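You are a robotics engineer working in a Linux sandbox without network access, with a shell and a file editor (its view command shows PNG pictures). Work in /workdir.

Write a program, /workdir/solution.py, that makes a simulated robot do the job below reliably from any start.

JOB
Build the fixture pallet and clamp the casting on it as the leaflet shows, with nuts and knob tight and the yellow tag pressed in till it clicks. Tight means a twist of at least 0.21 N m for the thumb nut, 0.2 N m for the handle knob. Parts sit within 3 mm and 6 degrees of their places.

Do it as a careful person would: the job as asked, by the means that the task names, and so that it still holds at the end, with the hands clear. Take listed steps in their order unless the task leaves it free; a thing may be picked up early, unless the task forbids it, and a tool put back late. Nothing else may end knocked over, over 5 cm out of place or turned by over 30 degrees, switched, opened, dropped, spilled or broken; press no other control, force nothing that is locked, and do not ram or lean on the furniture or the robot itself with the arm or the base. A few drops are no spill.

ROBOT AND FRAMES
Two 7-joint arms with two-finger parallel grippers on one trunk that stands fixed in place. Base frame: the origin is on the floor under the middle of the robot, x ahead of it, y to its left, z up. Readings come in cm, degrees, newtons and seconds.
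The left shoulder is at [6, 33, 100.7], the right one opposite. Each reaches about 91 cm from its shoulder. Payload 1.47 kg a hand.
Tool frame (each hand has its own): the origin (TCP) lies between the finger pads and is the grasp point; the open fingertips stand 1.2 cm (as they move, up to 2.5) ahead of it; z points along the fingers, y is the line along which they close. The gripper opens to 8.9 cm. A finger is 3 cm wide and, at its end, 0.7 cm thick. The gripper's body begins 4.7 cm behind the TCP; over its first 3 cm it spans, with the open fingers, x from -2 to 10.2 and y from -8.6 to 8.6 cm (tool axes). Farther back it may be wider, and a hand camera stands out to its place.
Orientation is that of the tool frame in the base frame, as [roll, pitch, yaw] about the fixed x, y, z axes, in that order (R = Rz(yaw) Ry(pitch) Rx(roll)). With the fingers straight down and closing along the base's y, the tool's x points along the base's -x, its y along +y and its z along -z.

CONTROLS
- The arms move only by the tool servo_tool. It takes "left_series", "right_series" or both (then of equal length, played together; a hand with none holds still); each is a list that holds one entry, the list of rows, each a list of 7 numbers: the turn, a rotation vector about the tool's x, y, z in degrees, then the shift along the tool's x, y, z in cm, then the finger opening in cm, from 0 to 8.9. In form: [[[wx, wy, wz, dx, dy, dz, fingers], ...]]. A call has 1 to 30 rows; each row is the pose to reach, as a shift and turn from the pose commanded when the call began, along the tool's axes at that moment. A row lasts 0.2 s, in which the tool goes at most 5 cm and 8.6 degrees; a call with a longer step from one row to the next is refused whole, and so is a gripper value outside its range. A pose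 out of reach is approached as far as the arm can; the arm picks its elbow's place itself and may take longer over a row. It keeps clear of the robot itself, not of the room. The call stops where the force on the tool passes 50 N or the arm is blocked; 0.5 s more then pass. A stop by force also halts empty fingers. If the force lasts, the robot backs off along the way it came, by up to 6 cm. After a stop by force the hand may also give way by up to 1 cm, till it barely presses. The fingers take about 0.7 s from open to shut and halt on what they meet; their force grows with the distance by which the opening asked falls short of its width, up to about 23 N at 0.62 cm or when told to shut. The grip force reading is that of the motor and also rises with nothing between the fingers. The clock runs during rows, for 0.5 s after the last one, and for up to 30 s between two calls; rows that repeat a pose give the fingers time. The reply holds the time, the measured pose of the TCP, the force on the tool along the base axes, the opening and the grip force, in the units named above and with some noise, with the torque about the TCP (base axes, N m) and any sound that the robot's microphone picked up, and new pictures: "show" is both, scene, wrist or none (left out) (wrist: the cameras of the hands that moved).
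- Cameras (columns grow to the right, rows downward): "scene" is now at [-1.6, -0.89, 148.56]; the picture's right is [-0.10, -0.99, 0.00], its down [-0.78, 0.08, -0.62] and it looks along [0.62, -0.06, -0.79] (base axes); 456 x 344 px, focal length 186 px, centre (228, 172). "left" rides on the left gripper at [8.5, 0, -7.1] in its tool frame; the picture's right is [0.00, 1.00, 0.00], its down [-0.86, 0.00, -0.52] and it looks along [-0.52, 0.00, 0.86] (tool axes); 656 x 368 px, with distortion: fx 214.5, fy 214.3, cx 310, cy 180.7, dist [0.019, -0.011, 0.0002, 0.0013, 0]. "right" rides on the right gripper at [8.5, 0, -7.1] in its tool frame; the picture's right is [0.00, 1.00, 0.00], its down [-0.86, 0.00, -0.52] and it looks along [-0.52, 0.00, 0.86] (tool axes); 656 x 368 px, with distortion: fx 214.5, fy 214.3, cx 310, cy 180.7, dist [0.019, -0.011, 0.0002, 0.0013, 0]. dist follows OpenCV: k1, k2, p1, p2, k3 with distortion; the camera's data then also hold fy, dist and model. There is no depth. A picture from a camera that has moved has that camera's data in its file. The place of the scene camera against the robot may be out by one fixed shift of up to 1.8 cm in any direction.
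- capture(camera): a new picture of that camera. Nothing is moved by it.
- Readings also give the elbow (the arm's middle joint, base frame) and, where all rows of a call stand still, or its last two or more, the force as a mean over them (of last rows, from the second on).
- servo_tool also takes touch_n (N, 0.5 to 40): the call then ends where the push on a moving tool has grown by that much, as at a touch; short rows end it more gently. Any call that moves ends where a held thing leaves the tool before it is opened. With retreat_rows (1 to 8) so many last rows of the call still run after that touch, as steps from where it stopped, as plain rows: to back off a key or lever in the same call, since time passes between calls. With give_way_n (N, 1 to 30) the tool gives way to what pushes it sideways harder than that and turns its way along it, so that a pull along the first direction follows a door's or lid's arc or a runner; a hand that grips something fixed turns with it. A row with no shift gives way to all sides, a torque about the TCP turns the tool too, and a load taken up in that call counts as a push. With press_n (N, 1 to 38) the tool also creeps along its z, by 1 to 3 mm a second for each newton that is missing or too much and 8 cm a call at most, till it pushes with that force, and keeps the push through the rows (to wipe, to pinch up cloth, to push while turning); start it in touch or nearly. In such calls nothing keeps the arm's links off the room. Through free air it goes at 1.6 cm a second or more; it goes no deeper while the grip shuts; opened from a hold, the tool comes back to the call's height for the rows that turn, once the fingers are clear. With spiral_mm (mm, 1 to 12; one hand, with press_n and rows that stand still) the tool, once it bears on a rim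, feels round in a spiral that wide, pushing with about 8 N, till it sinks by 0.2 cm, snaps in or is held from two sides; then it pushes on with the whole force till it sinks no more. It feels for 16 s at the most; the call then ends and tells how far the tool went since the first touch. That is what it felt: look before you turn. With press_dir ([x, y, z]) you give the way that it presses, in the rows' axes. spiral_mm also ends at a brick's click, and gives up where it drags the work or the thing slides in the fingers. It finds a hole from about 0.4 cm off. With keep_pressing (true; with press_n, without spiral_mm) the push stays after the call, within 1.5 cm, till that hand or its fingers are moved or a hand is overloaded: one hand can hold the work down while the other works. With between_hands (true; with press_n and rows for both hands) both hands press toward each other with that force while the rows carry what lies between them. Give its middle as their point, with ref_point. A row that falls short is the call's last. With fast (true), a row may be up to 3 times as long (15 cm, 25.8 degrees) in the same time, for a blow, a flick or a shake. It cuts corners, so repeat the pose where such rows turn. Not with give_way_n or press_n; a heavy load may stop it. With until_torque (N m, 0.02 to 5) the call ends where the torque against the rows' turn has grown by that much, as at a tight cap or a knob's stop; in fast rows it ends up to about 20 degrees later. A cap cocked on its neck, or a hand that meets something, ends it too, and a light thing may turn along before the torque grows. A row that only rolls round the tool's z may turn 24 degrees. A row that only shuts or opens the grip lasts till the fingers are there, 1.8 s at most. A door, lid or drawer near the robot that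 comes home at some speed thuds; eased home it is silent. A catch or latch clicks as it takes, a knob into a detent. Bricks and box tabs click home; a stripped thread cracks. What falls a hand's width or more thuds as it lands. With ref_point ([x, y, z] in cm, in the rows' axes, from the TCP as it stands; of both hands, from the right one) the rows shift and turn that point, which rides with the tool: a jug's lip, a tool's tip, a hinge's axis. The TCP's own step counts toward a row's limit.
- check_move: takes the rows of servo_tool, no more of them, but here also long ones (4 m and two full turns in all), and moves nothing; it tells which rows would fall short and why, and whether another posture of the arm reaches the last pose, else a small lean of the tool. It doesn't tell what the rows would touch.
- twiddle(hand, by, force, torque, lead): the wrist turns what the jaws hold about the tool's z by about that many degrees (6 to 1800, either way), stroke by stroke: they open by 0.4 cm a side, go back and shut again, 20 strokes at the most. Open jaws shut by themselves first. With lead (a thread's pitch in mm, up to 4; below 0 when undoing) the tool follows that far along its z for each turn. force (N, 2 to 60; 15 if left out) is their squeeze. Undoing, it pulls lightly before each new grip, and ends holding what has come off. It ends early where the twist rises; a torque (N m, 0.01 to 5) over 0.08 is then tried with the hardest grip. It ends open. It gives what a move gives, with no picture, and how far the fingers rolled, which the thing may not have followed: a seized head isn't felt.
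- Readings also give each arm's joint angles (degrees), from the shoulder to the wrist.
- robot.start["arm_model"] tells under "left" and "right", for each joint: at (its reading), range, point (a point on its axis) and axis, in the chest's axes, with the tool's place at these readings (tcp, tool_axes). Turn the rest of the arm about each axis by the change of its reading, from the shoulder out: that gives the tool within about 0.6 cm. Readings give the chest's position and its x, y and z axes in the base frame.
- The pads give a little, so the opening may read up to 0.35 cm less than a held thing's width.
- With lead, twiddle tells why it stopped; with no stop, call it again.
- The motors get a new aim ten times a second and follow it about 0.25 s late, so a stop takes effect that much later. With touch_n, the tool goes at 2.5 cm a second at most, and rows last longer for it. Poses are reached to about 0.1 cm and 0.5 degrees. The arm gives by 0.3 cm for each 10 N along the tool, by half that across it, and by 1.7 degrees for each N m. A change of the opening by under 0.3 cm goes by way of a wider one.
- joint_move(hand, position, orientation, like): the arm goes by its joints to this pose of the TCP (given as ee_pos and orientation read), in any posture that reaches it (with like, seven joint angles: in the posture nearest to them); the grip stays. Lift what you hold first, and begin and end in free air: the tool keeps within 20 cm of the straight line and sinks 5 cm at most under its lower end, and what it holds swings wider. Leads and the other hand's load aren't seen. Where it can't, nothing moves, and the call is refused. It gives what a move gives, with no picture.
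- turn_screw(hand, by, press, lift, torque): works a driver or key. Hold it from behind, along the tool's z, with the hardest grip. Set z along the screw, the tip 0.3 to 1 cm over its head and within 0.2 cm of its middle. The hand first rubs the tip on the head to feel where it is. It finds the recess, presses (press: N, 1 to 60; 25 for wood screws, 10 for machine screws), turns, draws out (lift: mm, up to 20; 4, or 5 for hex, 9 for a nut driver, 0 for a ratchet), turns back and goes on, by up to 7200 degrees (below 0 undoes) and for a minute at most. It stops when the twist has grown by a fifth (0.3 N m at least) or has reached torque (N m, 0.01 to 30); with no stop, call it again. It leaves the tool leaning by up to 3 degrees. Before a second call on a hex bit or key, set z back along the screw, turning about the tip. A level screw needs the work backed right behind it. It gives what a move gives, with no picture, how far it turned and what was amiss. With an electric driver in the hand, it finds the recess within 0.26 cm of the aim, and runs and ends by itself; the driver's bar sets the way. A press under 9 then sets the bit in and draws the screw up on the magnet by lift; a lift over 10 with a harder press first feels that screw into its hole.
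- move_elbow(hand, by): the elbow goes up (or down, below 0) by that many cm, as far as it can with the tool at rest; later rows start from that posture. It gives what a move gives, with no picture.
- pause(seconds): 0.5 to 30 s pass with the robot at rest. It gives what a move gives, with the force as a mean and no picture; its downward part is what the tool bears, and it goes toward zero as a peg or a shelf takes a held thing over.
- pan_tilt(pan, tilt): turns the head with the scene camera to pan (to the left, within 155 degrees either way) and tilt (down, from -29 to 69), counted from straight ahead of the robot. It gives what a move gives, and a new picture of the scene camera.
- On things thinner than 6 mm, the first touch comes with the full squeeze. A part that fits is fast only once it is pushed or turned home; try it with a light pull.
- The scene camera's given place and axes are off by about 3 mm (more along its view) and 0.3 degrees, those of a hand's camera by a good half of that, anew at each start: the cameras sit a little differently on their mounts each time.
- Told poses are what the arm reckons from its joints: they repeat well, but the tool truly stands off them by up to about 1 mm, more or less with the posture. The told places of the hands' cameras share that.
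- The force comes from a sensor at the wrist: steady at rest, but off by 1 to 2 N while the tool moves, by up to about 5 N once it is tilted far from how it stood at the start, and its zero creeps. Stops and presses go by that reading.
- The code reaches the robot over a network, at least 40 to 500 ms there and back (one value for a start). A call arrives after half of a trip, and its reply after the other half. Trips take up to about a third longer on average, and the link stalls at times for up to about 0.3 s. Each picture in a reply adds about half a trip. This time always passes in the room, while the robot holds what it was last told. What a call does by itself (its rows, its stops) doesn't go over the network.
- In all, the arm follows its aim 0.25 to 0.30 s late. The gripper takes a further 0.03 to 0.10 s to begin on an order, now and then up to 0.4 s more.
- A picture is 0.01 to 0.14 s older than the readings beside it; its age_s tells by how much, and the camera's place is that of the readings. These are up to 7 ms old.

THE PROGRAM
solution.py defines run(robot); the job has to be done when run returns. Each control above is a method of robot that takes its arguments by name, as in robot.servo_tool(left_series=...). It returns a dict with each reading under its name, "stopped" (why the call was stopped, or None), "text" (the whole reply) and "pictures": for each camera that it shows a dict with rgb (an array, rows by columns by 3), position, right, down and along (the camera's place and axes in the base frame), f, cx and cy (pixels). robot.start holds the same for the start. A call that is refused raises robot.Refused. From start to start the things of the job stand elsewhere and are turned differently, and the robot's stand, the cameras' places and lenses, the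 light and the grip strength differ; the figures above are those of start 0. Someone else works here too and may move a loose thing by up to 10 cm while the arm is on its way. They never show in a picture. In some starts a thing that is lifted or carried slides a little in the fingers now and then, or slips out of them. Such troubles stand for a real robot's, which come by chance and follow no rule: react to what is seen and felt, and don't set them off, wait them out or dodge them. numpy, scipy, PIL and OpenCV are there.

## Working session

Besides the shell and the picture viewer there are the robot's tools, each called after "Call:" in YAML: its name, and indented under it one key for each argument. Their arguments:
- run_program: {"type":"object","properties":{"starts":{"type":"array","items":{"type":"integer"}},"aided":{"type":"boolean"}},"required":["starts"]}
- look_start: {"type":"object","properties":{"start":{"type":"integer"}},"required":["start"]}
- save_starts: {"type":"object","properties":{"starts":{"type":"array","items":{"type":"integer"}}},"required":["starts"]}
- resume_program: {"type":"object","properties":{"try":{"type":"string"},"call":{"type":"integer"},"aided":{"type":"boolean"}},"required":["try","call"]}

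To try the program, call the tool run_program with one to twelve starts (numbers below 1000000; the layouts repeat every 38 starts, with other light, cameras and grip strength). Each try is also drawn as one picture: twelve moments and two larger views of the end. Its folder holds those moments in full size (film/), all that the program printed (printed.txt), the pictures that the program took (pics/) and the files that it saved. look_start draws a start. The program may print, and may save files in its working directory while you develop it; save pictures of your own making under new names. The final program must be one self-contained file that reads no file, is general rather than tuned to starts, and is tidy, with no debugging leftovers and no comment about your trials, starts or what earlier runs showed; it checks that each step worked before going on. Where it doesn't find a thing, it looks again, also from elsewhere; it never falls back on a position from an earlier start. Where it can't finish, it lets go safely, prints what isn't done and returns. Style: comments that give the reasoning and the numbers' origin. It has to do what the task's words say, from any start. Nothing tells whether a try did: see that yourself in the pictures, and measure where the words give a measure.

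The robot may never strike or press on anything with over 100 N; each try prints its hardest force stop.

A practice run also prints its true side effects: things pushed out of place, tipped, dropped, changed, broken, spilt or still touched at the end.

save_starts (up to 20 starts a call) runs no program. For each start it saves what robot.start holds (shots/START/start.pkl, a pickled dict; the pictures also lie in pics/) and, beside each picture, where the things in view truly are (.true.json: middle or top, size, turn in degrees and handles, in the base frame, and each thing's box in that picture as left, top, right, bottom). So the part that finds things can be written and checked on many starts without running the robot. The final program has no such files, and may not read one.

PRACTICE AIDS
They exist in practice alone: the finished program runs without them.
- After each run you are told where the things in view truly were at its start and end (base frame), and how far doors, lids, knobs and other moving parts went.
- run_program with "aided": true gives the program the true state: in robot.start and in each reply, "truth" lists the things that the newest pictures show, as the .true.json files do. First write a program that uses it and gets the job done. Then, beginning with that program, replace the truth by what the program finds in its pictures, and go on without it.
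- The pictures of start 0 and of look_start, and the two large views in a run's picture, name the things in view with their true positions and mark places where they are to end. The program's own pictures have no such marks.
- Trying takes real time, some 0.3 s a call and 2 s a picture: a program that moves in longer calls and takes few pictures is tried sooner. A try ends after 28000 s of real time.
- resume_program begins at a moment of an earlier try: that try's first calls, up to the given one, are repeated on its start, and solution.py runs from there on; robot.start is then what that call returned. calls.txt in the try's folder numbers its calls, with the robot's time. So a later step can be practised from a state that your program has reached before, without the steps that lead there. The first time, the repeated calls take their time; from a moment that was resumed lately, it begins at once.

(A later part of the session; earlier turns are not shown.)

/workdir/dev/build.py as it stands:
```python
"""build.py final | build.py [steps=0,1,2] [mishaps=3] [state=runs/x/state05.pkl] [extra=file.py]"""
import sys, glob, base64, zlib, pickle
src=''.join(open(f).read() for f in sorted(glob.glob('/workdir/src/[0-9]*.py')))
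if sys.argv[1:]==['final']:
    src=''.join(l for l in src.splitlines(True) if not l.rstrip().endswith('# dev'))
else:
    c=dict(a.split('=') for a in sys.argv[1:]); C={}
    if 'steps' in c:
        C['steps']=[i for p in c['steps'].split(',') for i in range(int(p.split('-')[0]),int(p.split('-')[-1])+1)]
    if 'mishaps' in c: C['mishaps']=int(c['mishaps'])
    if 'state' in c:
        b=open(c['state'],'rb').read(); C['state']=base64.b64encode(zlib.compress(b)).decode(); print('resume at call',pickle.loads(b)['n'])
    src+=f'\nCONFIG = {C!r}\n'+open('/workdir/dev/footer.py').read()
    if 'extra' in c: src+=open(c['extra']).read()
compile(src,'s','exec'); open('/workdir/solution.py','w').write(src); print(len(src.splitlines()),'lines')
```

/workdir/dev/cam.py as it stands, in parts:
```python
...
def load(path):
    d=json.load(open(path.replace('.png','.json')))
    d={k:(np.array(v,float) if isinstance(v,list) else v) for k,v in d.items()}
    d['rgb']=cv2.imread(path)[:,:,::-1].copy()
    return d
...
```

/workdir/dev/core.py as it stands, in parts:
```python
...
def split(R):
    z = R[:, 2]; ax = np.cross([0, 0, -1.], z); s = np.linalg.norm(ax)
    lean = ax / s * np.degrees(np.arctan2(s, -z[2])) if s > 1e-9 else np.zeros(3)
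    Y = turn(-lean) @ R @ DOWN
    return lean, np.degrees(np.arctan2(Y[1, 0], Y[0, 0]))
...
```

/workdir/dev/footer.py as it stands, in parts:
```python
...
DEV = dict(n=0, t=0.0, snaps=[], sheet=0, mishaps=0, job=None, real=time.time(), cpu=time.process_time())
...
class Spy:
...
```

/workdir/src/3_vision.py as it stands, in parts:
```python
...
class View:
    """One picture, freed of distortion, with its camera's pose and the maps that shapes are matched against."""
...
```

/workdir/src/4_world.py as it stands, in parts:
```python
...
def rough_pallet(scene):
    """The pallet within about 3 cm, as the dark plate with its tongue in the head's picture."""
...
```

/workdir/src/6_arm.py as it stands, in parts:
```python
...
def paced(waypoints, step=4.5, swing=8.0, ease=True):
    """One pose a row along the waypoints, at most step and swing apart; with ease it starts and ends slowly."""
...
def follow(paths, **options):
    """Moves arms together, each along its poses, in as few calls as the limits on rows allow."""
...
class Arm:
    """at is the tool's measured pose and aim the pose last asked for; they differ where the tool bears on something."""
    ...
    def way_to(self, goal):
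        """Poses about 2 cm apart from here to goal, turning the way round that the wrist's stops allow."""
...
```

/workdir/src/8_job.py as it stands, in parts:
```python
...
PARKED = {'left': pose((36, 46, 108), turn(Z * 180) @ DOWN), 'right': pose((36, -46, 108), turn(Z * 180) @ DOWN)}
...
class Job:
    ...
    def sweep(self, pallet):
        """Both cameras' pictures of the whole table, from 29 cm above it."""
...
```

```bash
cd /workdir && ls runs/014* | head -50; ls shots | head -50; cat dev/s.py dev/n.sh dev/c.sh dev/v.py dev/t8.py; head -c 2500 runs/014*23*/calls.log
```

```text
runs/014_start12:
calls.log
calls.txt
film
film.png
notes.txt
pics
printed.txt
snaps.pkl
snaps0.jpg
snaps1.jpg
solution.py
state00.pkl
state04.pkl
state06.pkl
state07.pkl
state09.pkl
state11.pkl
state14.pkl
state16.pkl

runs/014_start23:
calls.log
calls.txt
film
film.png
notes.txt
pics
printed.txt
snaps.pkl
snaps0.jpg
snaps1.jpg
solution.py
state00.pkl
state04.pkl
state06.pkl
state07.pkl
state09.pkl
state11.pkl
state14.pkl
state16.pkl

runs/014_start4:
calls.log
calls.txt
film
film.png
notes.txt
pics
printed.txt
0
1
10
11
12
13
14
15
16
17
18
19
2
20
21
22
23
24
25
26
27
28
29
3
30
31
32
33
34
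35
36
37
38
39
4
5
6
7
8
9
"""compact summary of runs: s.py 013 [start]"""
import sys,glob,re
for d in sorted(glob.glob(f'/workdir/runs/{sys.argv[1]}_start{sys.argv[2] if len(sys.argv)>2 else "*"}')):
    print('##',d.split('/')[-1]); out=[];cur=None
    for l in open(d+'/notes.txt'):
        m=re.match(r'\[(\d+) (\d+)s cpu(\d+)\] +(.*)',l)
        if not m: continue
        n,t,_,x=m.groups(); t=int(t)
        if x.startswith('=== step') or x.startswith('END'):
            real=float(x.split()[-1])
            if cur: out.append(f"{cur['h']}@{cur['n']} {t-cur['t']}s/{real-cur['r']:.0f} "+re.sub(r'(p{4,})',lambda m:f'p*{len(m.group(1))} ',cur['e']))
            cur=dict(h=x.split()[2]+x.split()[-3][:4] if x[0]=='=' else '',t=t,n=n,e='',r=real)
        elif cur is None: continue
        elif x.startswith('gripped'): cur['e']+='G'
        elif x.startswith('insert'): cur['e']+='p'
        elif x.startswith('second look'): cur['e']+='2'
        elif x.startswith('thread'): cur['e']+='t'
        elif x.startswith('stroke'): cur['e']+='.'
        elif x.startswith('slide'): cur['e']+=' SLIDE '
        elif x.startswith('fitted'): cur['e']+=' ['+' '.join(x.split()[-2:])+']'
        elif x.startswith(('MISHAP','CRASH','REFUSED','the tag','seek','survey again','notice')): cur['e']+=f' <{n}:{x[:48]}> '
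    print(' | '.join(out))
#!/bin/bash
# n.sh run from to [pattern to drop]: notes of steps from..to
awk -v a="=== step $2 " -v b="=== step $(($3+1)) " 'index($0,a){p=1} index($0,b){p=0} p' /workdir/runs/$1/notes.txt | grep -v "^    <" | grep -v "${4:-stroke\|bush}" | sed 's/ cpu[0-9]*//; s/z\[-*0\. *-*0\. *1\.\] //; s/final //; s/-0\. /0 /g; s/0\. /0 /g; s/  */ /g; s/rest post/post/; s/thumb nut/nut/; s/clamp //; s/insert peck/peck/' | cut -c1-165
#!/bin/bash
# c.sh run from to: calls
sed -n "$2,$3p" /workdir/runs/$1/calls.log | sed "s/ real=[0-9]*//; s/_series//; s/servo_tool //; s/ j=\[[^]]*\]//; s/-0\.0\([],]\)/0\1/g; s/\.0\([],]\)/\1/g; s/,//g; s/'//g; s/rows last//; s/the force on the tool changed by as much as was asked/touch/; s/ (\(left\|right\) hand)//; s/stopped in row/STOP/" | cut -c1-${4:-210}
"""v.py run:k,k,k ... : prior green, fit magenta"""
from lib import *
ims=[]
for a in sys.argv[1:]:
    run,ks=a.split(':'); S=snaps(run)
    for k in ks.split(','):
        s=S[int(k)]; ims.append(label(draw2(s['shape'],[s['prior'],s['T']] if s['prior'] is not None else [s['T']],snapview(s)),f"{run[9:]}:{k} {s['text'][:34]}"))
mos(ims,'/tmp/v.png',min(5,len(ims)))
from lib import *
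cv2.setNumThreads(1)
def one(run):
    views,scene,truth,P,err=calibrated(run); V=views['left']+views['right']
    W=World(P); W.rack,W.leaflet=pickle.load(open(run+'/fix.pkl','rb')); t=time.time()
    W.identify(W.things,V); out=f'{run[-7:]} {time.time()-t:.0f}s'; last=None; ims=[]
    for th in sorted(W.things,key=lambda t:t.shape.name):
        if th.shape is not last: out+=' '+th.shape.name[-4:]+':'; last=th.shape
        if th.pose is None: out+='NONE,'; continue
        tr=[x for x in truth if x['name']==th.shape.name and np.linalg.norm(th.place-x['centre'])<.5]; tilt=angle(th.pose[:3,2],Z)
        ok='?' if not tr else '' if min(abs(tr[0]['tilt']-tilt),abs(180-tr[0]['tilt']-tilt))<7 else f'!{tr[0]["tilt"]}'
        out+=f'{int(th.merit*100)}'+(f'@{tilt:.0f}' if tilt>1 else '')+ok+','
        if tilt>1 or th.merit<.42 or ok.startswith('!'): ims.append(label(draw(th.shape,th.pose,th.views[0],size=190),f'{run[-7:]} {th.merit:.2f} {tilt:.0f}{ok}'))
    for x in truth:
        if not any(th.pose is not None and th.shape.name==x['name'] and np.linalg.norm(th.place-x['centre'])<.5 for th in W.things): out+=f'\n   MISSED {x["name"]} {x["centre"]} {x["tilt"]}'
    pickle.dump([(th.shape.name,th.pose,th.merit,th.leaning) for th in W.things],open(run+'/found.pkl','wb'))
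    return out,ims
if __name__=='__main__':
    from multiprocessing import Pool
    I=[]
    with Pool(2) as p:
        for o,ims in p.imap(one,RUNS): print(o); I+=ims
    mos(I,'pics/a.png',10)
1 t=5.3 real=4 servo_tool {'left_series': '23rows last [-0.16, -0.15, -176.74, 2.38, 38.04, -1.06, 8.9]', 'right_series': '23rows last [0.0, -0.0, 176.94, 9.49, -10.24, -6.44, 8.9]'} p=[36.1, 45.34, 107.99] o=[179.8, 0.0, -3.0] F=[0.1, -0.1, 0.1] T=[0.02, 0.01, 0.0] gap=8.89 j=[-10.7, -30.1, -8.7, 126.0, -4.2, 83.9, -20.8] p=[36.16, -45.85, 107.9] o=[179.8, 0.2, 3.1] F=[-0.3, 0.2, -0.2] T=[-0.03, -0.04, -0.01] gap=8.89 j=[13.3, -33.5, -26.3, 125.3, -14.4, 85.8, -11.0] 
2 t=6.3 real=6 servo_tool {'left_series': '1rows last [0.0, -0.0, -3.16, -0.08, -0.68, -0.02, 8.9]', 'right_series': '1rows last [0.0, 0.0, 3.16, -0.18, 0.17, -0.11, 8.9]'} p=[36.04, 46.02, 107.99] o=[179.9, 0.0, -0.1] F=[-0.2, 0.1, -0.6] T=[-0.01, -0.03, 0.0] gap=8.89 j=[-11.5, -29.7, -8.9, 125.7, -4.3, 83.8, -18.9] p=[35.96, -45.98, 107.98] o=[179.8, 0.0, -0.1] F=[-0.4, 0.0, -0.1] T=[0.0, -0.05, -0.01] gap=8.89 j=[12.4, -33.9, -25.7, 125.5, -14.2, 85.8, -8.3] 
3 t=7.7 real=8 pan_tilt {'pan': 0, 'tilt': 48}  
4 t=9.9 real=12 servo_tool {'left_series': '6rows last [0.1, 0.02, -23.91, 4.49, -2.25, 12.09, 8.9]', 'right_series': '6rows last [0.2, -0.03, 14.9, 4.13, -3.9, 12.07, 8.9]', 'show': 'wrist'} p=[40.52, 48.2, 95.88] o=[-180.0, 0.1, 24.0] F=[0.0, 0.3, 0.2] T=[-0.05, 0.01, 0.0] gap=8.89 j=[-15.6, -17.3, -7.5, 135.8, -2.5, 61.4, 2.4] p=[40.07, -42.11, 95.98] o=[179.9, 0.1, -14.9] F=[-0.6, -0.3, 0.0] T=[0.04, -0.08, 0.0] gap=8.89 j=[12.8, -24.6, -25.1, 139.7, -11.5, 63.4, 9.9] 
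5 t=12.2 real=16 servo_tool {'left_series': '6rows last [-1.37, 25.07, 6.23, 12.18, 5.38, 2.89, 8.9]', 'right_series': '6rows last [0.73, 25.1, -2.83, 14.47, -2.57, 2.98, 8.9]', 'show': 'wrist'} p=[53.83, 48.23, 93.01] o=[-179.8, -25.0, 17.6] F=[-0.4, 0.3, 0.1] T=[-0.06, -0.05, -0.01] gap=8.89 j=[-12.2, -4.7, -5.5, 138.6, -1.7, 21.1, 1.3] p=[54.71, -43.35, 92.94] o=[180.0, -25.0, -12.3] F=[-1.5, -0.7, 0.3] T=[0.13, -0.18, 0.07] gap=8.89 j=[15.8, -6.0, -28.1, 139.4, -7.4, 21.1, 5.8] 
6 t=14.9 real=21 servo_tool {'left_series': '8rows last [-4.43, -24.73, 19.14, -15.36, 11.26, -10.39, 8.9]', 'right_series': '8rows last [7.76, 0.0, -16.65, -3.05, -15.15, -1.46, 8.9]', 'show': 'wrist'} p=[39.71, 31.91, 95.86] o=[179.9, -0.1, -2.0] F=[-0.2, 0.1, -0.1] T=[-0.03, -0.04, 0.01] gap=8.89 j=[-1.4, -25.5, 2.9, 142.8, 1.5, 62.6, -1.5] p=[54.6, -27.84, 93.09] o=[180.0, -25.1, 6.5] F=[-1.7, -1.4, 0.2] T=[0.2, -0.23, 0.08] gap=8.89 j=[24.4, -7.6, -18.6, 141.2, -5.4, 21.1, 3.5] 
7 t=17.4 real=26 servo_tool {'left_series': '7rows last
```

```bash
cd /workdir && tail -40 runs/011_start1/solution.py; ls runs/011_start1 runs/011_start1/pics | head -70; cat runs/011_start1/printed.txt | head -20
```

```text
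    return np.linalg.solve(A,b)
def ortho(c,o,ex,ey,w,h,s):
    u,v=np.meshgrid((np.arange(int(w*s))+.5)/s,(np.arange(int(h*s))+.5)/s)
    P=np.array(o)+u[...,None]*np.array(ex)+v[...,None]*np.array(ey)
    m=proj(c,P).astype(np.float32)
    return cv2.remap(c['rgb'],m[...,0],m[...,1],cv2.INTER_CUBIC)
def save(p,im): cv2.imwrite(p,np.ascontiguousarray(im[:,:,::-1]) if im.ndim==3 else im)

def run(robot):
    L = Arm(robot, 'left'); R = Arm(robot, 'right')
    t=time.time()
    both([(L, [42, 42, 108], Rz(180) @ DOWN), (R, [42, -48, 108], Rz(180) @ DOWN)])
    sc = robot.pan_tilt(pan=0, tilt=48)['pictures']['scene']
    g = ortho(sc, [100, 50, 77], [0, -1, 0], [-1, 0, 0], 100, 85, 2).astype(np.float32).mean(2)
    T = np.ones((72, 46), np.float32); T[5:55, 6:41] = 0; T[55:66, 14:33] = 0
    s = cv2.matchTemplate(np.log(g + 10), T, cv2.TM_CCOEFF_NORMED)
    i, j = np.unravel_index(s.argmax(), s.shape)
    P = np.array([100 - (i + 30) / 2, 50 - (j + 23.5) / 2, 0]); print('pallet', P, s.max())
    T = {}
    def view(a, cam, lean, rel):
        cam = P + cam
        while True:
            Rr = a.out(cam, lean, rel); p = cam - Rr @ CAM
            if posture(a.name, p, Rr)[0] < 62: return a, p, Rr
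            cam = cam - Rz(a.az(cam)) @ [1, 0, 0]
    for l, r in [(([-5, 46, 103], 0, 180), ([-5, -50, 103], 0, 180)), (([5, 44, 103], 25, 180), ([6, -50, 103], 25, 180)),
                 (([-5, 26, 103], 0, 180), ([6, -33, 103], 25, 180)), (([6, 14, 104], 20, 180), ([-5, -32, 103], 0, 180)),
                 (([-4, 2, 102], 0, 100), ([-16, -42, 103], 0, 130)), (([-4, 8, 102], 0, 250), ([-5, -24, 103], 0, 230)),
                 (([-10, 34, 103], 0, 230), ([7, -14, 104], 25, 180)), (([-5, 46, 103], 0, 180), ([-6, -6, 102], 0, 110))]:
        res = both([view(L, *l), view(R, *r)], 'wrist')
        for x in res.get('truth', []): T[(x['name'], tuple(x['centre']))] = x
    res = R.go(*view(R, [-6, 0, 102], 0, 260)[1:], show='wrist')
    pickle.dump(list(T.values()), open('truth.pkl', 'wb'))
    import sys
    with open('moves.txt', 'w') as f:
        p0 = R.p.copy()
        for d in [(0,0,0),(0,0,0),(.03,0,0),(.06,0,0),(.09,0,0),(.12,0,0),(.06,0,0),(0,0,0),(0,.05,0),(0,.1,0),(0,0,0),(0,0,-1),(0,0,-2),(0,0,0),(0,0,-1),(0,0,-2)]:
            R.go(p0 + d); print(d, R.mp - R.p, Rot.from_matrix(R.R.T @ R.mR).as_rotvec(degrees=True), file=f)
        R.take(robot.pause(seconds=1)); print('pause', R.mp - R.p, file=f)
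    print(len(T), round(time.time() - t))
runs/011_start1:
cal.pkl
calls.txt
film
film.png
fix.pkl
found.pkl
moves.txt
pics
printed.txt
solution.py
truth.pkl

runs/011_start1/pics:
000_left.json
000_left.png
000_right.json
000_right.png
000_scene.json
000_scene.png
004_scene.json
004_scene.png
005_left.json
005_left.png
005_right.json
005_right.png
006_left.json
006_left.png
006_right.json
006_right.png
007_left.json
007_left.png
007_right.json
007_right.png
009_left.json
009_left.png
009_right.json
009_right.png
010_left.json
010_left.png
010_right.json
010_right.png
012_left.json
012_left.png
012_right.json
012_right.png
013_left.json
013_left.png
013_right.json
013_right.png
015_left.json
015_left.png
015_right.json
015_right.png
016_right.json
016_right.png
pallet [60.    2.25  0.  ] 0.7453808
18 73
```

```bash
cd /workdir && cat > /tmp/js.py <<'E'
import glob,re,numpy as np
np.set_printoptions(precision=0,suppress=True,linewidth=200)
for d in sorted(glob.glob('runs/01[34]_*')):
    J={'left':[],'right':[]}
    for l in open(d+'/calls.log'):
        js=re.findall(r'j=\[([^]]*)\]',l); sides=[s for s in ('left','right') if s+'_series' in l]
        for s,j in zip(sides,js): J[s].append([int(l.split()[0])]+[float(x) for x in j.split(',')])
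    for s in J:
        a=np.array(J[s]); print(d[5:],s,len(a),'min',a[:,1:].min(0),'max',a[:,1:].max(0))
E
python /tmp/js.py; python - <<'E'
import pickle,numpy as np
np.set_printoptions(precision=2,suppress=True,linewidth=200)
s=pickle.load(open('/workdir/shots/0/start.pkl','rb'))
print(s['arm_model'])
E
```

```text
013_start12 left 244 min [-126.  -30.  -22.   68. -128.   22. -142.] max [ 31.  72. 134. 148.  14. 104. 152.]
013_start12 right 696 min [ -21.  -56.  -46.   55.  -73.   21. -151.] max [ 69.  55.  37. 148.  79. 105. 150.]
013_start23 left 304 min [-136.  -42.  -26.   80.  -43.   21. -160.] max [ 52.  47. 140. 158.  26.  94. 164.]
013_start23 right 190 min [  -5.  -56.  -50.   74.  -45.   21. -146.] max [ 88.  55.  15. 153.  59. 101. 132.]
013_start4 left 44 min [-14. -32. -26.  79. -24.  26. -85.] max [ 54.  47.  16. 138.   9.  85. 105.]
013_start4 right 162 min [   7.  -35.  -43.   59.  -25.   26. -136.] max [ 86.  53.  16. 136.  64.  86. 122.]
013_start8 left 269 min [-135.  -34.  -24.   58.  -56.   21. -136.] max [ 50.  62. 137. 149.  16.  95. 152.]
013_start8 right 560 min [ -42.  -66.  -57.   58.  -61.   11. -146.] max [ 91.  60.  51. 146.  67. 112. 152.]
014_start12 left 413 min [ -20.  -34.  -28.   72.  -28.   21. -137.] max [ 63.  48.  34. 153.  27.  86. 116.]
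014_start12 right 249 min [ -5. -35. -33.  68. -41.  22. -91.] max [ 68.  53.  30. 149.  18.  87. 119.]
014_start23 left 412 min [ -66.  -42.  -27.   53.  -42.   19. -142.] max [ 44.  69.  67. 158.  99.  87.  92.]
014_start23 right 341 min [ -19.  -42.  -33.   78.  -22.   21. -146.] max [ 64.  45.  25. 153.  50.  88. 123.]
014_start4 left 420 min [ -14.  -40.  -37.   54.  -22.   25. -130.] max [ 62.  50.  16. 139.  36.  90.  96.]
014_start4 right 177 min [-132.  -35.  -30.   55.  -74.   26.  -99.] max [ 64.  69. 136. 136.  49.  97. 117.]
014_start8 left 169 min [ -30.  -34.  -23.   84.  -14.   22. -138.] max [ 22.  35.  33. 147.  15.  85.  81.]
014_start8 right 272 min [  22.  -88. -112.   73. -101.   22. -122.] max [176.  61. -13. 145.  67. 132. 114.]
{'left': {'at': [6.42, 18.57, 30.81, 89.77, -9.75, 74.37, -141.43], 'range': [[-175.0, 175.0], [-116.0, 118.0], [-175.0, 175.0], [-3.0, 181.0], [-175.0, 175.0], [-95.0, 178.0], [-175.0, 175.0]], 'point': [[6.0, 33.0, 0.0], [6.0, 33.0, 0.0], [15.27, 31.96, 27.78], [19.22, 28.81, 26.34], [47.44, 8.0, 24.46], [47.44, 8.0, 24.46], [53.38, 3.26, 14.75]], 'axis': [[0.0, 0.0, -1.0], [0.1118, 0.9937, 0.0], [-0.3164, 0.0356, -0.948], [0.5785, 0.7992, -0.1631], [-0.7531, 0.6001, 0.2697], [0.6232, 0.7821, 0.0], [0.0003, -0.0002, 1.0]], 'slides': [False, False, False, False, False, False, False], 'tcp': [53.38, 3.27, -0.23], 'tool_axes': [[-1.0, -0.0003, 0.0003], [-0.0004, 1.0, 0.0002], [-0.0003, 0.0002, -1.0]]}, 'right': {'at': [-59.38, -41.16, 32.08, 126.28, 20.42, 90.28, 145.92], 'range': [[-175.0, 175.0], [-116.0, 118.0], [-175.0, 175.0], [-3.0, 181.0], [-175.0, 175.0], [-95.0, 178.0], [-175.0, 175.0]], 'point': [[6.0, -33.0, 0.0], [6.0, -33.0, 0.0], [-3.82, -16.4, 22.06], [0.28, -17.87, 24.99], [30.16, -34.77, 32.39], [30.16, -34.77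, 32.39], [36.45, -39.03, 22.68]], 'axis': [[0.0, 0.0, 1.0], [0.8605, 0.5094, 0.0], [-0.3353, 0.5664, 0.7528], [0.5255, 0.7757, -0.3495], [0.8287, -0.5596, 0.0042], [0.5596, 0.8287, -0.0007], [-0.001, -0.0002, -1.0]], 'slides': [False, False, False, False, False, False, False], 'tcp': [36.43, -39.03, 7.7], 'tool_axes': [[-1.0, -0.0008, 0.001], [-0.0008, 1.0, -0.0002], [-0.001, -0.0002, -1.0]]}}
```

```bash
cd /workdir && cat > dev/x2.py <<'E'


def run(robot):
    job = Job(Spy(robot)); DEV['job'] = job; T = {}
    follow({arm: paced(arm.way_to(PARKED[side])) for side, arm in job.arms.items()})
    scene = View(job.robot.pan_tilt(pan=0, tilt=48)['pictures']['scene'])
    rough = rough_pallet(scene)
    _view = Arm.view
    def view(self):
        for x in self.reply.get('truth', []): T[(x['name'], tuple(x['centre']))] = x
    Arm.view = view
    job.sweep(rough)
    pickle.dump(list(T.values()), open('truth.pkl', 'wb'))
    # posture reset, as a test of joint_move
    for side, arm in job.arms.items():
        arm.aim = arm.at
        follow({arm: paced(arm.way_to(PARKED[side]))})
    print(len(T), round(time.time() - DEV['real']))
E
python dev/build.py extra=dev/x2.py
```

```text
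1973 lines
```

Call:
run_program:
  starts: [2,7,10,13,14,15,16,17,18,19,20,25]
  aided: true

```text
start 2: the program ran to its end; ended at 41 s after 13 calls; force stops 0; side effects: none; picture: runs/015_start2/film.png
truly, at the start (base frame, cm): rest post middle [67.6, -16.0, 77.3], turned 38.0 degrees; rest post middle [73.3, -56.3, 77.3], turned -88.0 degrees; rest post middle [80.4, -8.9, 77.3], turned 82.0 degrees; rest post middle [61.0, -51.0, 77.3], turned -95.0 degrees; centre pillar middle [54.1, -46.7, 77.9], turned -14.0 degrees; locating spigot middle [50.0, 21.3, 75.5], turned 3.0 degrees; datum ball middle [87.5, -27.1, 76.7], turned -144.0 degrees; handle block middle [46.3, 34.5, 75.1], turned -156.0 degrees; casting middle [67.5, 19.9, 75.7], turned 2.0 degrees; clamp sleeve middle [71.0, -37.0, 80.1], turned -90.0 degrees; clamp finger middle [57.3, -18.0, 75.4], turned -105.0 degrees; clamp washer middle [47.5, -37.0, 76.6], turned -90.0 degrees; clamp sleeve middle [71.0, -44.0, 80.1], turned -90.0 degrees; clamp finger middle [41.5, -20.4, 74.5], turned 91.0 degrees; clamp washer middle [47.5, -44.0, 76.6], turned -90.0 degrees; thumb nut middle [63.4, -28.3, 76.4], turned -77.0 degrees
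truly, at the end (base frame, cm): rest post middle [67.6, -16.0, 77.3], turned 38.0 degrees; rest post middle [73.3, -56.3, 77.3], turned -88.0 degrees; rest post middle [80.4, -8.9, 77.3], turned 82.0 degrees; rest post middle [61.0, -51.0, 77.3], turned -95.0 degrees; centre pillar middle [54.1, -46.7, 77.9], turned -14.0 degrees; locating spigot middle [50.0, 21.3, 75.5], turned 3.0 degrees; handle block middle [46.3, 34.5, 75.1], turned -156.0 degrees; casting middle [67.5, 19.9, 75.7], turned 2.0 degrees; clamp sleeve middle [71.0, -37.0, 80.1], turned -90.0 degrees; clamp finger middle [57.3, -18.0, 75.4], turned -105.0 degrees; clamp washer middle [47.5, -37.0, 76.6], turned -90.0 degrees; clamp sleeve middle [71.0, -44.0, 80.1], turned -90.0 degrees; clamp finger middle [41.5, -20.4, 74.5], turned 91.0 degrees; clamp washer middle [47.5, -44.0, 76.6], turned -90.0 degrees; thumb nut middle [63.4, -28.3, 76.4], turned -77.0 degrees; thumb nut middle [49.3, -31.7, 76.4], turned -170.0 degrees
19 40

start 7: the program ran to its end; ended at 40 s after 13 calls; force stops 0; side effects: none; picture: runs/015_start7/film.png
truly, at the start (base frame, cm): rest post middle [66.9, -46.0, 77.3], turned -70.0 degrees; rest post middle [62.5, -8.1, 77.3], turned 36.0 degrees; rest post middle [45.1, -44.4, 77.3], turned 114.0 degrees; rest post middle [89.1, -31.5, 77.3], turned 3.0 degrees; centre pillar middle [78.5, -22.0, 76.3], turned 12.0 degrees; locating spigot middle [48.5, 22.5, 75.5], turned 80.0 degrees; datum ball middle [50.7, -6.0, 76.7], turned -53.0 degrees; handle block middle [52.9, 49.9, 75.1], turned -165.0 degrees; casting middle [69.5, 30.9, 75.7], turned 88.0 degrees; clamp sleeve middle [71.0, -27.0, 80.1], turned -90.0 degrees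; clamp finger middle [56.5, -19.3, 76.1], turned -140.0 degrees; clamp washer middle [47.5, -27.0, 76.6], turned -90.0 degrees; clamp sleeve middle [71.0, -34.0, 80.1], turned -90.0 degrees; clamp finger middle [50.7, -39.6, 74.5], turned 39.0 degrees; clamp washer middle [47.5, -34.0, 76.6], turned -90.0 degrees; thumb nut middle [40.1, 10.9, 74.8], turned -44.0 degrees
truly, at the end (base frame, cm): rest post middle [66.9, -46.0, 77.3], turned -70.0 degrees; rest post middle [62.5, -8.1, 77.3], turned 36.0 degrees; rest post middle [45.1, -44.4, 77.3], turned 114.0 degrees; rest post middle [89.1, -31.5, 77.3], turned 3.0 degrees; centre pillar middle [78.5, -22.0, 76.3], turned 12.0 degrees; locating spigot middle [48.5, 22.5, 75.5], turned 80.0 degrees; datum ball middle [50.7, -6.0, 76.7], turned -53.0 degrees; handle block middle [52.9, 49.9, 75.1], turned -165.0 degrees; casting middle [69.5, 30.9, 75.7], turned 88.0 degrees; clamp sleeve middle [71.0, -27.0, 80.1], turned -90.0 degrees; clamp finger middle [56.5, -19.3, 76.1], turned -140.0 degrees; clamp washer middle [47.5, -27.0, 76.6], turned -90.0 degrees; clamp sleeve middle [71.0, -34.0, 80.1], turned -90.0 degrees; clamp finger middle [50.7, -39.6, 74.5], turned 39.0 degrees; clamp washer middle [47.5, -34.0, 76.6], turned -90.0 degrees; thumb nut middle [40.1, 10.9, 74.8], turned -44.0 degrees
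18 39

start 10: the program ran to its end; ended at 43 s after 13 calls; force stops 0; side effects: none; picture: runs/015_start10/film.png
truly, at the start (base frame, cm): rest post middle [56.1, -16.8, 77.3], turned 57.0 degrees; rest post middle [83.1, -44.9, 77.3], turned -75.0 degrees; rest post middle [79.5, -54.3, 77.3], turned 20.0 degrees; rest post middle [81.3, -8.9, 77.3], turned -35.0 degrees; centre pillar middle [76.6, -23.5, 76.3], turned 104.0 degrees; locating spigot middle [48.2, 43.2, 75.5], turned 28.0 degrees; datum ball middle [65.7, -16.2, 76.7], turned -55.0 degrees; handle block middle [45.6, 18.7, 75.1], turned 68.0 degrees; casting middle [62.2, 19.5, 75.7], turned -94.0 degrees; clamp sleeve middle [71.0, -37.0, 80.1], turned -90.0 degrees; clamp finger middle [57.1, -42.7, 76.1], turned -60.0 degrees; clamp washer middle [47.5, -37.0, 76.6], turned -90.0 degrees; clamp sleeve middle [71.0, -44.0, 80.1], turned -90.0 degrees; clamp finger middle [52.2, -49.8, 74.5], turned 89.0 degrees; clamp washer middle [47.5, -44.0, 76.6], turned -90.0 degrees; thumb nut middle [40.7, -30.7, 74.8], turned 131.0 degrees
truly, at the end (base frame, cm): rest post middle [56.1, -16.8, 77.3], turned 57.0 degrees; rest post middle [83.1, -44.9, 77.3], turned -75.0 degrees; rest post middle [79.5, -54.3, 77.3], turned 20.0 degrees; rest post middle [81.3, -8.9, 77.3], turned -35.0 degrees; centre pillar middle [76.6, -23.5, 76.3], turned 104.0 degrees; locating spigot middle [48.2, 43.2, 75.5], turned 28.0 degrees; datum ball middle [65.7, -16.2, 76.7], turned -55.0 degrees; handle block middle [45.6, 18.7, 75.1], turned 68.0 degrees; casting middle [62.2, 19.5, 75.7], turned -94.0 degrees; clamp sleeve middle [71.0, -37.0, 80.1], turned -90.0 degrees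; clamp finger middle [57.1, -42.7, 76.1], turned -60.0 degrees; clamp washer middle [47.5, -37.0, 76.6], turned -90.0 degrees; clamp sleeve middle [71.0, -44.0, 80.1], turned -90.0 degrees; clamp finger middle [52.2, -49.8, 74.5], turned 89.0 degrees; clamp washer middle [47.5, -44.0, 76.6], turned -90.0 degrees; thumb nut middle [40.7, -30.7, 74.8], turned 131.0 degrees
18 38

start 13: the program ran to its end; ended at 40 s after 13 calls; force stops 0; side effects: none; picture: runs/015_start13/film.png
truly, at the start (base frame, cm): rest post middle [64.8, -48.7, 77.3], turned 36.0 degrees; rest post middle [79.5, -11.8, 77.3], turned -30.0 degrees; rest post middle [83.9, -16.9, 77.3], turned -38.0 degrees; rest post middle [55.3, -10.6, 77.3], turned -179.0 degrees; centre pillar middle [70.4, -16.3, 77.9], turned -127.0 degrees; locating spigot middle [46.7, 19.0, 75.5], turned 158.0 degrees; datum ball middle [67.9, -10.2, 76.7], turned 1.0 degrees; handle block middle [69.6, 53.0, 75.1], turned -156.0 degrees; casting middle [65.2, 27.5, 75.7], turned -94.0 degrees; clamp sleeve middle [76.0, -32.0, 80.1], turned -90.0 degrees; clamp finger middle [69.7, -22.8, 76.1], turned 37.0 degrees; clamp washer middle [52.5, -32.0, 76.6], turned -90.0 degrees; clamp sleeve middle [76.0, -39.0, 80.1], turned -90.0 degrees; clamp finger middle [45.6, -2.8, 74.5], turned -68.0 degrees; clamp washer middle [52.5, -39.0, 76.6], turned -90.0 degrees; thumb nut middle [50.4, -46.2, 74.8], turned 99.0 degrees
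truly, at the end (base frame, cm): rest post middle [64.8, -48.7, 77.3], turned 36.0 degrees; rest post middle [79.5, -11.8, 77.3], turned -30.0 degrees; rest post middle [83.9, -16.9, 77.3], turned -38.0 degrees; rest post middle [55.3, -10.6, 77.3], turned -179.0 degrees; centre pillar middle [70.4, -16.3, 77.9], turned -127.0 degrees; locating spigot middle [46.7, 19.0, 75.5], turned 158.0 degrees; datum ball middle [67.9, -10.2, 76.7], turned 1.0 degrees; handle block middle [69.6, 53.0, 75.1], turned -156.0 degrees; casting middle [65.2, 27.5, 75.7], turned -94.0 degrees; clamp sleeve middle [76.0, -32.0, 80.1], turned -90.0 degrees; clamp finger middle [69.7, -22.8, 76.1], turned 37.0 degrees; clamp washer middle [52.5, -32.0, 76.6], turned -90.0 degrees; clamp sleeve middle [76.0, -39.0, 80.1], turned -90.0 degrees; clamp finger middle [45.6, -2.8, 74.5], turned -68.0 degrees; clamp washer middle [52.5, -39.0, 76.6], turned -90.0 degrees; thumb nut middle [50.4, -46.2, 74.8], turned 99.0 degrees
21 41

start 14: the program ran to its end; ended at 42 s after 14 calls; force stops 0; side effects: none; picture: runs/015_start14/film.png
truly, at the start (base frame, cm): rest post middle [30.4, -6.8, 77.3], turned 82.0 degrees; rest post middle [35.3, -45.8, 77.3], turned 13.0 degrees; rest post middle [44.8, -44.2, 77.3], turned 44.0 degrees; rest post middle [43.5, -5.7, 77.3], turned -2.0 degrees; centre pillar middle [58.0, -42.9, 76.3], turned 131.0 degrees; locating spigot middle [30.8, 24.3, 75.5], turned -87.0 degrees; datum ball middle [65.5, -17.0, 76.7], turned 135.0 degrees; handle block middle [32.7, 37.2, 75.1], turned 103.0 degrees; casting middle [50.4, 41.5, 75.7], turned 76.0 degrees; clamp sleeve middle [56.0, -27.0, 80.1], turned -90.0 degrees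; clamp finger middle [25.0, -0.6, 74.5], turned -87.0 degrees; clamp washer middle [32.5, -27.0, 76.6], turned -90.0 degrees; clamp sleeve middle [56.0, -34.0, 80.1], turned -90.0 degrees; clamp finger middle [38.5, -39.8, 74.5], turned 1.0 degrees; clamp washer middle [32.5, -34.0, 76.6], turned -90.0 degrees; thumb nut middle [39.9, -43.6, 74.8], turned 171.0 degrees
truly, at the end (base frame, cm): rest post middle [30.4, -6.8, 77.3], turned 82.0 degrees; rest post middle [35.3, -45.8, 77.3], turned 13.0 degrees; rest post middle [44.8, -44.2, 77.3], turned 44.0 degrees; rest post middle [43.5, -5.7, 77.3], turned -2.0 degrees; centre pillar middle [58.0, -42.9, 76.3], turned 131.0 degrees; locating spigot middle [30.8, 24.3, 75.5], turned -87.0 degrees; datum ball middle [65.5, -17.0, 76.7], turned 135.0 degrees; handle block middle [32.7, 37.2, 75.1], turned 103.0 degrees; casting middle [50.4, 41.5, 75.7], turned 76.0 degrees; clamp sleeve middle [56.0, -27.0, 80.1], turned -90.0 degrees; clamp finger middle [25.0, -0.6, 74.5], turned -87.0 degrees; clamp washer middle [32.5, -27.0, 76.6], turned -90.0 degrees; clamp sleeve middle [56.0, -34.0, 80.1], turned -90.0 degrees; clamp finger middle [38.5, -39.8, 74.5], turned 1.0 degrees; clamp washer middle [32.5, -34.0, 76.6], turned -90.0 degrees; thumb nut middle [39.9, -43.6, 74.8], turned 171.0 degrees
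18 37

start 15: the program ran to its end; ended at 46 s after 13 calls; force stops 0; side effects: none; picture: runs/015_start15/film.png
truly, at the start (base frame, cm): rest post middle [73.8, -1.5, 77.3], turned -69.0 degrees; rest post middle [49.2, -38.2, 77.3], turned -38.0 degrees; rest post middle [74.0, -29.6, 77.3], turned 27.0 degrees; rest post middle [44.0, -36.5, 77.3], turned 51.0 degrees; centre pillar middle [72.7, -23.6, 76.3], turned -32.0 degrees; locating spigot middle [47.6, 52.1, 75.5], turned 172.0 degrees; datum ball middle [66.9, -38.2, 76.7], turned 72.0 degrees; handle block middle [43.0, 35.4, 75.1], turned -39.0 degrees; casting middle [67.3, 48.6, 75.7], turned 103.0 degrees; clamp sleeve middle [66.0, -22.0, 80.1], turned -90.0 degrees; clamp finger middle [35.8, -2.4, 74.5], turned 60.0 degrees; clamp washer middle [42.5, -22.0, 76.6], turned -90.0 degrees; clamp sleeve middle [66.0, -29.0, 80.1], turned -90.0 degrees; clamp finger middle [59.7, -20.4, 76.1], turned -71.0 degrees; clamp washer middle [42.5, -29.0, 76.6], turned -90.0 degrees; thumb nut middle [49.8, -27.0, 76.4], turned -135.0 degrees
truly, at the end (base frame, cm): rest post middle [73.8, -1.5, 77.3], turned -69.0 degrees; rest post middle [49.2, -38.2, 77.3], turned -38.0 degrees; rest post middle [74.0, -29.6, 77.3], turned 27.0 degrees; rest post middle [44.0, -36.5, 77.3], turned 51.0 degrees; centre pillar middle [72.7, -23.6, 76.3], turned -32.0 degrees; locating spigot middle [47.6, 52.1, 75.5], turned 172.0 degrees; handle block middle [43.0, 35.4, 75.1], turned -39.0 degrees; casting middle [67.3, 48.6, 75.7], turned 103.0 degrees; clamp sleeve middle [66.0, -22.0, 80.1], turned -90.0 degrees; clamp finger middle [35.8, -2.4, 74.5], turned 60.0 degrees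; clamp washer middle [42.5, -22.0, 76.6], turned -90.0 degrees; clamp sleeve middle [66.0, -29.0, 80.1], turned -90.0 degrees; clamp finger middle [59.7, -20.4, 76.1], turned -71.0 degrees; clamp washer middle [42.5, -29.0, 76.6], turned -90.0 degrees; thumb nut middle [49.8, -27.0, 76.4], turned -135.0 degrees; thumb nut middle [37.5, -21.0, 75.3], turned -65.0 degrees
17 42

start 16: the program ran to its end; ended at 45 s after 13 calls; force stops 0; side effects: none; picture: runs/015_start16/film.png
truly, at the start (base frame, cm): rest post middle [63.4, -16.1, 77.3], turned 138.0 degrees; rest post middle [40.1, -36.6, 77.3], turned -21.0 degrees; rest post middle [41.2, -30.6, 77.3], turned -42.0 degrees; rest post middle [87.8, -27.7, 77.3], turned -123.0 degrees; centre pillar middle [75.3, -50.9, 76.3], turned -123.0 degrees; locating spigot middle [47.3, 12.4, 75.5], turned 128.0 degrees; datum ball middle [67.3, 9.7, 76.7], turned 65.0 degrees; handle block middle [46.7, 27.1, 75.1], turned 91.0 degrees; casting middle [65.0, 25.0, 75.7], turned -90.0 degrees; clamp sleeve middle [71.0, -37.0, 80.1], turned -90.0 degrees; clamp finger middle [48.9, -22.1, 76.1], turned -88.0 degrees; clamp washer middle [47.5, -37.0, 76.6], turned -90.0 degrees; clamp sleeve middle [71.0, -44.0, 80.1], turned -90.0 degrees; clamp finger middle [47.9, -32.3, 76.1], turned 176.0 degrees; clamp washer middle [47.5, -44.0, 76.6], turned -90.0 degrees; thumb nut middle [54.3, -40.8, 76.4], turned 35.0 degrees
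truly, at the end (base frame, cm): rest post middle [63.4, -16.1, 77.3], turned 138.0 degrees; rest post middle [40.1, -36.6, 77.3], turned -21.0 degrees; rest post middle [41.2, -30.6, 77.3], turned -42.0 degrees; rest post middle [87.8, -27.7, 77.3], turned -123.0 degrees; centre pillar middle [75.3, -50.9, 76.3], turned -123.0 degrees; locating spigot middle [47.3, 12.4, 75.5], turned 128.0 degrees; datum ball middle [67.3, 9.7, 76.7], turned 65.0 degrees; handle block middle [46.7, 27.1, 75.1], turned 91.0 degrees; casting middle [65.0, 25.0, 75.7], turned -90.0 degrees; clamp sleeve middle [71.0, -37.0, 80.1], turned -90.0 degrees; clamp finger middle [48.9, -22.1, 76.1], turned -88.0 degrees; clamp washer middle [47.5, -37.0, 76.6], turned -90.0 degrees; clamp sleeve middle [71.0, -44.0, 80.1], turned -90.0 degrees; clamp finger middle [47.9, -32.3, 76.1], turned 176.0 degrees; clamp washer middle [47.5, -44.0, 76.6], turned -90.0 degrees; thumb nut middle [54.3, -40.8, 76.4], turned 35.0 degrees
18 39

start 17: the program ran to its end; ended at 39 s after 13 calls; force stops 0; side effects: none; picture: runs/015_start17/film.png
truly, at the start (base frame, cm): rest post middle [55.4, -11.9, 77.3], turned -147.0 degrees; rest post middle [69.2, -17.2, 75.1], turned 103.0 degrees; rest post middle [79.9, -31.3, 77.3], turned -152.0 degrees; rest post middle [36.3, -52.0, 77.3], turned 109.0 degrees; centre pillar middle [54.3, -26.6, 77.9], turned 123.0 degrees; locating spigot middle [51.1, 16.7, 75.5], turned -97.0 degrees; datum ball middle [59.7, -13.6, 76.7], turned 82.0 degrees; handle block middle [36.2, 22.6, 75.1], turned -171.0 degrees; casting middle [54.2, 36.0, 75.7], turned -90.0 degrees; clamp sleeve middle [61.0, -32.0, 80.1], turned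 -90.0 degrees; clamp finger middle [55.9, -37.3, 76.1], turned 30.0 degrees; clamp washer middle [37.5, -32.0, 76.6], turned -90.0 degrees; clamp sleeve middle [61.0, -39.0, 80.1], turned -90.0 degrees; clamp finger middle [32.0, -39.7, 74.5], turned 102.0 degrees; clamp washer middle [37.5, -39.0, 76.6], turned -90.0 degrees; thumb nut middle [30.8, -15.1, 74.8], turned -21.0 degrees
truly, at the end (base frame, cm): rest post middle [55.4, -11.9, 77.3], turned -147.0 degrees; rest post middle [69.2, -17.2, 75.1], turned 103.0 degrees; rest post middle [79.9, -31.3, 77.3], turned -152.0 degrees; rest post middle [36.3, -52.0, 77.3], turned 109.0 degrees; centre pillar middle [54.3, -26.6, 77.9], turned 123.0 degrees; locating spigot middle [51.1, 16.7, 75.5], turned -97.0 degrees; datum ball middle [59.7, -13.6, 76.7], turned 82.0 degrees; handle block middle [36.2, 22.6, 75.1], turned -171.0 degrees; casting middle [54.2, 36.0, 75.7], turned -90.0 degrees; clamp sleeve middle [61.0, -32.0, 80.1], turned -90.0 degrees; clamp finger middle [55.9, -37.3, 76.1], turned 30.0 degrees; clamp washer middle [37.5, -32.0, 76.6], turned -90.0 degrees; clamp sleeve middle [61.0, -39.0, 80.1], turned -90.0 degrees; clamp finger middle [32.0, -39.7, 74.5], turned 102.0 degrees; clamp washer middle [37.5, -39.0, 76.6], turned -90.0 degrees; thumb nut middle [30.8, -15.1, 74.8], turned -21.0 degrees
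17 40

start 18: the program ran to its end; ended at 45 s after 13 calls; force stops 0; side effects: none; picture: runs/015_start18/film.png
truly, at the start (base frame, cm): rest post middle [43.1, -11.3, 77.3], turned -94.0 degrees; rest post middle [49.1, -10.9, 77.3], turned 92.0 degrees; rest post middle [88.6, -21.9, 77.3], turned 113.0 degrees; rest post middle [60.7, -49.5, 77.3], turned -73.0 degrees; centre pillar middle [74.1, -26.2, 77.9], turned -177.0 degrees; locating spigot middle [43.4, 20.9, 75.5], turned -97.0 degrees; datum ball middle [62.4, -11.6, 76.7], turned -99.0 degrees; handle block middle [45.8, 50.1, 75.1], turned -61.0 degrees; casting middle [64.4, 26.3, 75.7], turned -155.0 degrees; clamp sleeve middle [71.0, -32.0, 80.1], turned -90.0 degrees; clamp finger middle [42.2, -34.4, 74.5], turned -93.0 degrees; clamp washer middle [47.5, -32.0, 76.6], turned -90.0 degrees; clamp sleeve middle [71.0, -39.0, 80.1], turned -90.0 degrees; clamp finger middle [58.8, -43.5, 74.5], turned 171.0 degrees; clamp washer middle [47.5, -39.0, 76.6], turned -90.0 degrees; thumb nut middle [43.4, -46.5, 74.8], turned -178.0 degrees
truly, at the end (base frame, cm): rest post middle [43.1, -11.3, 77.3], turned -94.0 degrees; rest post middle [49.1, -10.9, 77.3], turned 92.0 degrees; rest post middle [88.6, -21.9, 77.3], turned 113.0 degrees; rest post middle [60.7, -49.5, 77.3], turned -73.0 degrees; centre pillar middle [74.1, -26.2, 77.9], turned -177.0 degrees; locating spigot middle [43.4, 20.9, 75.5], turned -97.0 degrees; datum ball middle [62.4, -11.6, 76.7], turned -99.0 degrees; handle block middle [45.8, 50.1, 75.1], turned -61.0 degrees; casting middle [64.4, 26.3, 75.7], turned -155.0 degrees; clamp sleeve middle [71.0, -32.0, 80.1], turned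 -90.0 degrees; clamp finger middle [42.2, -34.4, 74.5], turned -93.0 degrees; clamp washer middle [47.5, -32.0, 76.6], turned -90.0 degrees; clamp sleeve middle [71.0, -39.0, 80.1], turned -90.0 degrees; clamp finger middle [58.8, -43.5, 74.5], turned 171.0 degrees; clamp washer middle [47.5, -39.0, 76.6], turned -90.0 degrees; thumb nut middle [43.4, -46.5, 74.8], turned -178.0 degrees
18 39

start 19: the program ran to its end; ended at 47 s after 13 calls; force stops 0; side effects: none; picture: runs/015_start19/film.png
truly, at the start (base frame, cm): rest post middle [65.1, 2.6, 77.3], turned -130.0 degrees; rest post middle [78.9, 2.5, 77.3], turned 159.0 degrees; rest post middle [58.1, 3.6, 77.3], turned 29.0 degrees; rest post middle [50.9, 4.1, 77.3], turned 73.0 degrees; centre pillar middle [65.1, -32.1, 76.3], turned -35.0 degrees; locating spigot middle [55.9, 33.1, 75.5], turned 137.0 degrees; datum ball middle [81.2, 19.8, 76.7], turned -179.0 degrees; handle block middle [75.8, 32.1, 75.1], turned -47.0 degrees; casting middle [71.2, 55.1, 75.7], turned 29.0 degrees; clamp sleeve middle [71.0, -17.0, 80.1], turned -90.0 degrees; clamp finger middle [41.7, 1.8, 74.5], turned -101.0 degrees; clamp washer middle [47.5, -17.0, 76.6], turned -90.0 degrees; clamp sleeve middle [71.0, -24.0, 80.1], turned -90.0 degrees; clamp finger middle [72.6, -29.9, 74.5], turned 27.0 degrees; clamp washer middle [47.5, -24.0, 76.6], turned -90.0 degrees; thumb nut middle [61.8, -25.7, 76.4], turned 57.0 degrees
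truly, at the end (base frame, cm): rest post middle [65.1, 2.6, 77.3], turned -130.0 degrees; rest post middle [78.9, 2.5, 77.3], turned 159.0 degrees; rest post middle [58.1, 3.6, 77.3], turned 29.0 degrees; rest post middle [50.9, 4.1, 77.3], turned 73.0 degrees; centre pillar middle [65.1, -32.1, 76.3], turned -35.0 degrees; locating spigot middle [55.9, 33.1, 75.5], turned 137.0 degrees; datum ball middle [81.2, 19.8, 76.7], turned -179.0 degrees; handle block middle [75.8, 32.1, 75.1], turned -47.0 degrees; casting middle [71.2, 55.1, 75.7], turned 29.0 degrees; clamp sleeve middle [71.0, -17.0, 80.1], turned -90.0 degrees; clamp finger middle [41.7, 1.8, 74.5], turned -101.0 degrees; clamp washer middle [47.5, -17.0, 76.6], turned -90.0 degrees; clamp sleeve middle [71.0, -24.0, 80.1], turned -90.0 degrees; clamp washer middle [47.5, -24.0, 76.6], turned -90.0 degrees; thumb nut middle [72.7, 3.2, 74.8], turned -117.0 degrees; thumb nut middle [47.9, -32.0, 74.8], turned 121.0 degrees
21 43

start 20: the program ran to its end; ended at 40 s after 13 calls; force stops 0; side effects: none; picture: runs/015_start20/film.png
truly, at the start (base frame, cm): rest post middle [57.4, 10.1, 77.3], turned -132.0 degrees; rest post middle [75.7, -32.5, 77.3], turned -103.0 degrees; rest post middle [74.2, -28.1, 77.3], turned -76.0 degrees; rest post middle [46.5, -55.2, 77.3], turned 152.0 degrees; centre pillar middle [68.0, -27.6, 76.3], turned 54.0 degrees; locating spigot middle [33.2, 16.8, 75.5], turned -126.0 degrees; datum ball middle [67.5, -15.7, 76.7], turned 25.0 degrees; handle block middle [53.9, 44.4, 75.1], turned -75.0 degrees; casting middle [51.4, 25.9, 75.7], turned -94.0 degrees; clamp sleeve middle [61.0, -37.0, 80.1], turned -90.0 degrees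; clamp finger middle [59.3, -30.2, 76.1], turned -93.0 degrees; clamp washer middle [37.5, -37.0, 76.6], turned -90.0 degrees; clamp sleeve middle [61.0, -44.0, 80.1], turned -90.0 degrees; clamp finger middle [57.4, -52.4, 74.5], turned 147.0 degrees; clamp washer middle [37.5, -44.0, 76.6], turned -90.0 degrees; thumb nut middle [30.9, -41.0, 74.8], turned -137.0 degrees
truly, at the end (base frame, cm): rest post middle [57.4, 10.1, 77.3], turned -132.0 degrees; rest post middle [75.7, -32.5, 77.3], turned -103.0 degrees; rest post middle [74.2, -28.1, 77.3], turned -76.0 degrees; rest post middle [46.5, -55.2, 77.3], turned 152.0 degrees; centre pillar middle [68.0, -27.6, 76.3], turned 54.0 degrees; locating spigot middle [33.2, 16.8, 75.5], turned -126.0 degrees; datum ball middle [67.5, -15.7, 76.7], turned 25.0 degrees; handle block middle [53.9, 44.4, 75.1], turned -75.0 degrees; casting middle [51.4, 25.9, 75.7], turned -94.0 degrees; clamp sleeve middle [61.0, -37.0, 80.1], turned -90.0 degrees; clamp finger middle [59.3, -30.2, 76.1], turned -93.0 degrees; clamp washer middle [37.5, -37.0, 76.6], turned -90.0 degrees; clamp sleeve middle [61.0, -44.0, 80.1], turned -90.0 degrees; clamp finger middle [57.4, -52.4, 74.5], turned 147.0 degrees; clamp washer middle [37.5, -44.0, 76.6], turned -90.0 degrees; thumb nut middle [30.9, -41.0, 74.8], turned -137.0 degrees
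17 41

start 25: the program ran to its end; ended at 43 s after 13 calls; force stops 0; side effects: none; picture: runs/015_start25/film.png
truly, at the start (base frame, cm): rest post middle [87.4, -32.1, 77.3], turned 69.0 degrees; rest post middle [63.0, -50.5, 77.3], turned -156.0 degrees; rest post middle [45.9, -47.2, 77.3], turned 90.0 degrees; rest post middle [78.4, -27.8, 77.3], turned 48.0 degrees; centre pillar middle [55.4, -15.5, 77.9], turned 50.0 degrees; locating spigot middle [44.2, 25.4, 75.5], turned 51.0 degrees; datum ball middle [47.4, -11.4, 76.7], turned 10.0 degrees; handle block middle [57.8, 50.9, 75.1], turned -131.0 degrees; casting middle [63.8, 27.3, 75.7], turned -9.0 degrees; clamp sleeve middle [71.0, -32.0, 80.1], turned -90.0 degrees; clamp finger middle [41.9, -28.2, 74.5], turned 80.0 degrees; clamp washer middle [47.5, -32.0, 76.6], turned -90.0 degrees; clamp sleeve middle [71.0, -39.0, 80.1], turned -90.0 degrees; clamp finger middle [70.7, -26.3, 76.1], turned 102.0 degrees; clamp washer middle [47.5, -39.0, 76.6], turned -90.0 degrees; thumb nut middle [70.4, -12.7, 74.8], turned -67.0 degrees
truly, at the end (base frame, cm): rest post middle [87.4, -32.1, 77.3], turned 69.0 degrees; rest post middle [63.0, -50.5, 77.3], turned -156.0 degrees; rest post middle [45.9, -47.2, 77.3], turned 90.0 degrees; rest post middle [78.4, -27.8, 77.3], turned 48.0 degrees; centre pillar middle [55.4, -15.5, 77.9], turned 50.0 degrees; locating spigot middle [44.2, 25.4, 75.5], turned 51.0 degrees; datum ball middle [47.4, -11.4, 76.7], turned 10.0 degrees; handle block middle [57.8, 50.9, 75.1], turned -131.0 degrees; casting middle [63.8, 27.3, 75.7], turned -9.0 degrees; clamp sleeve middle [71.0, -32.0, 80.1], turned -90.0 degrees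; clamp finger middle [41.9, -28.2, 74.5], turned 80.0 degrees; clamp washer middle [47.5, -32.0, 76.6], turned -90.0 degrees; clamp sleeve middle [71.0, -39.0, 80.1], turned -90.0 degrees; clamp finger middle [70.7, -26.3, 76.1], turned 102.0 degrees; clamp washer middle [47.5, -39.0, 76.6], turned -90.0 degrees; thumb nut middle [70.4, -12.7, 74.8], turned -67.0 degrees
19 41
```

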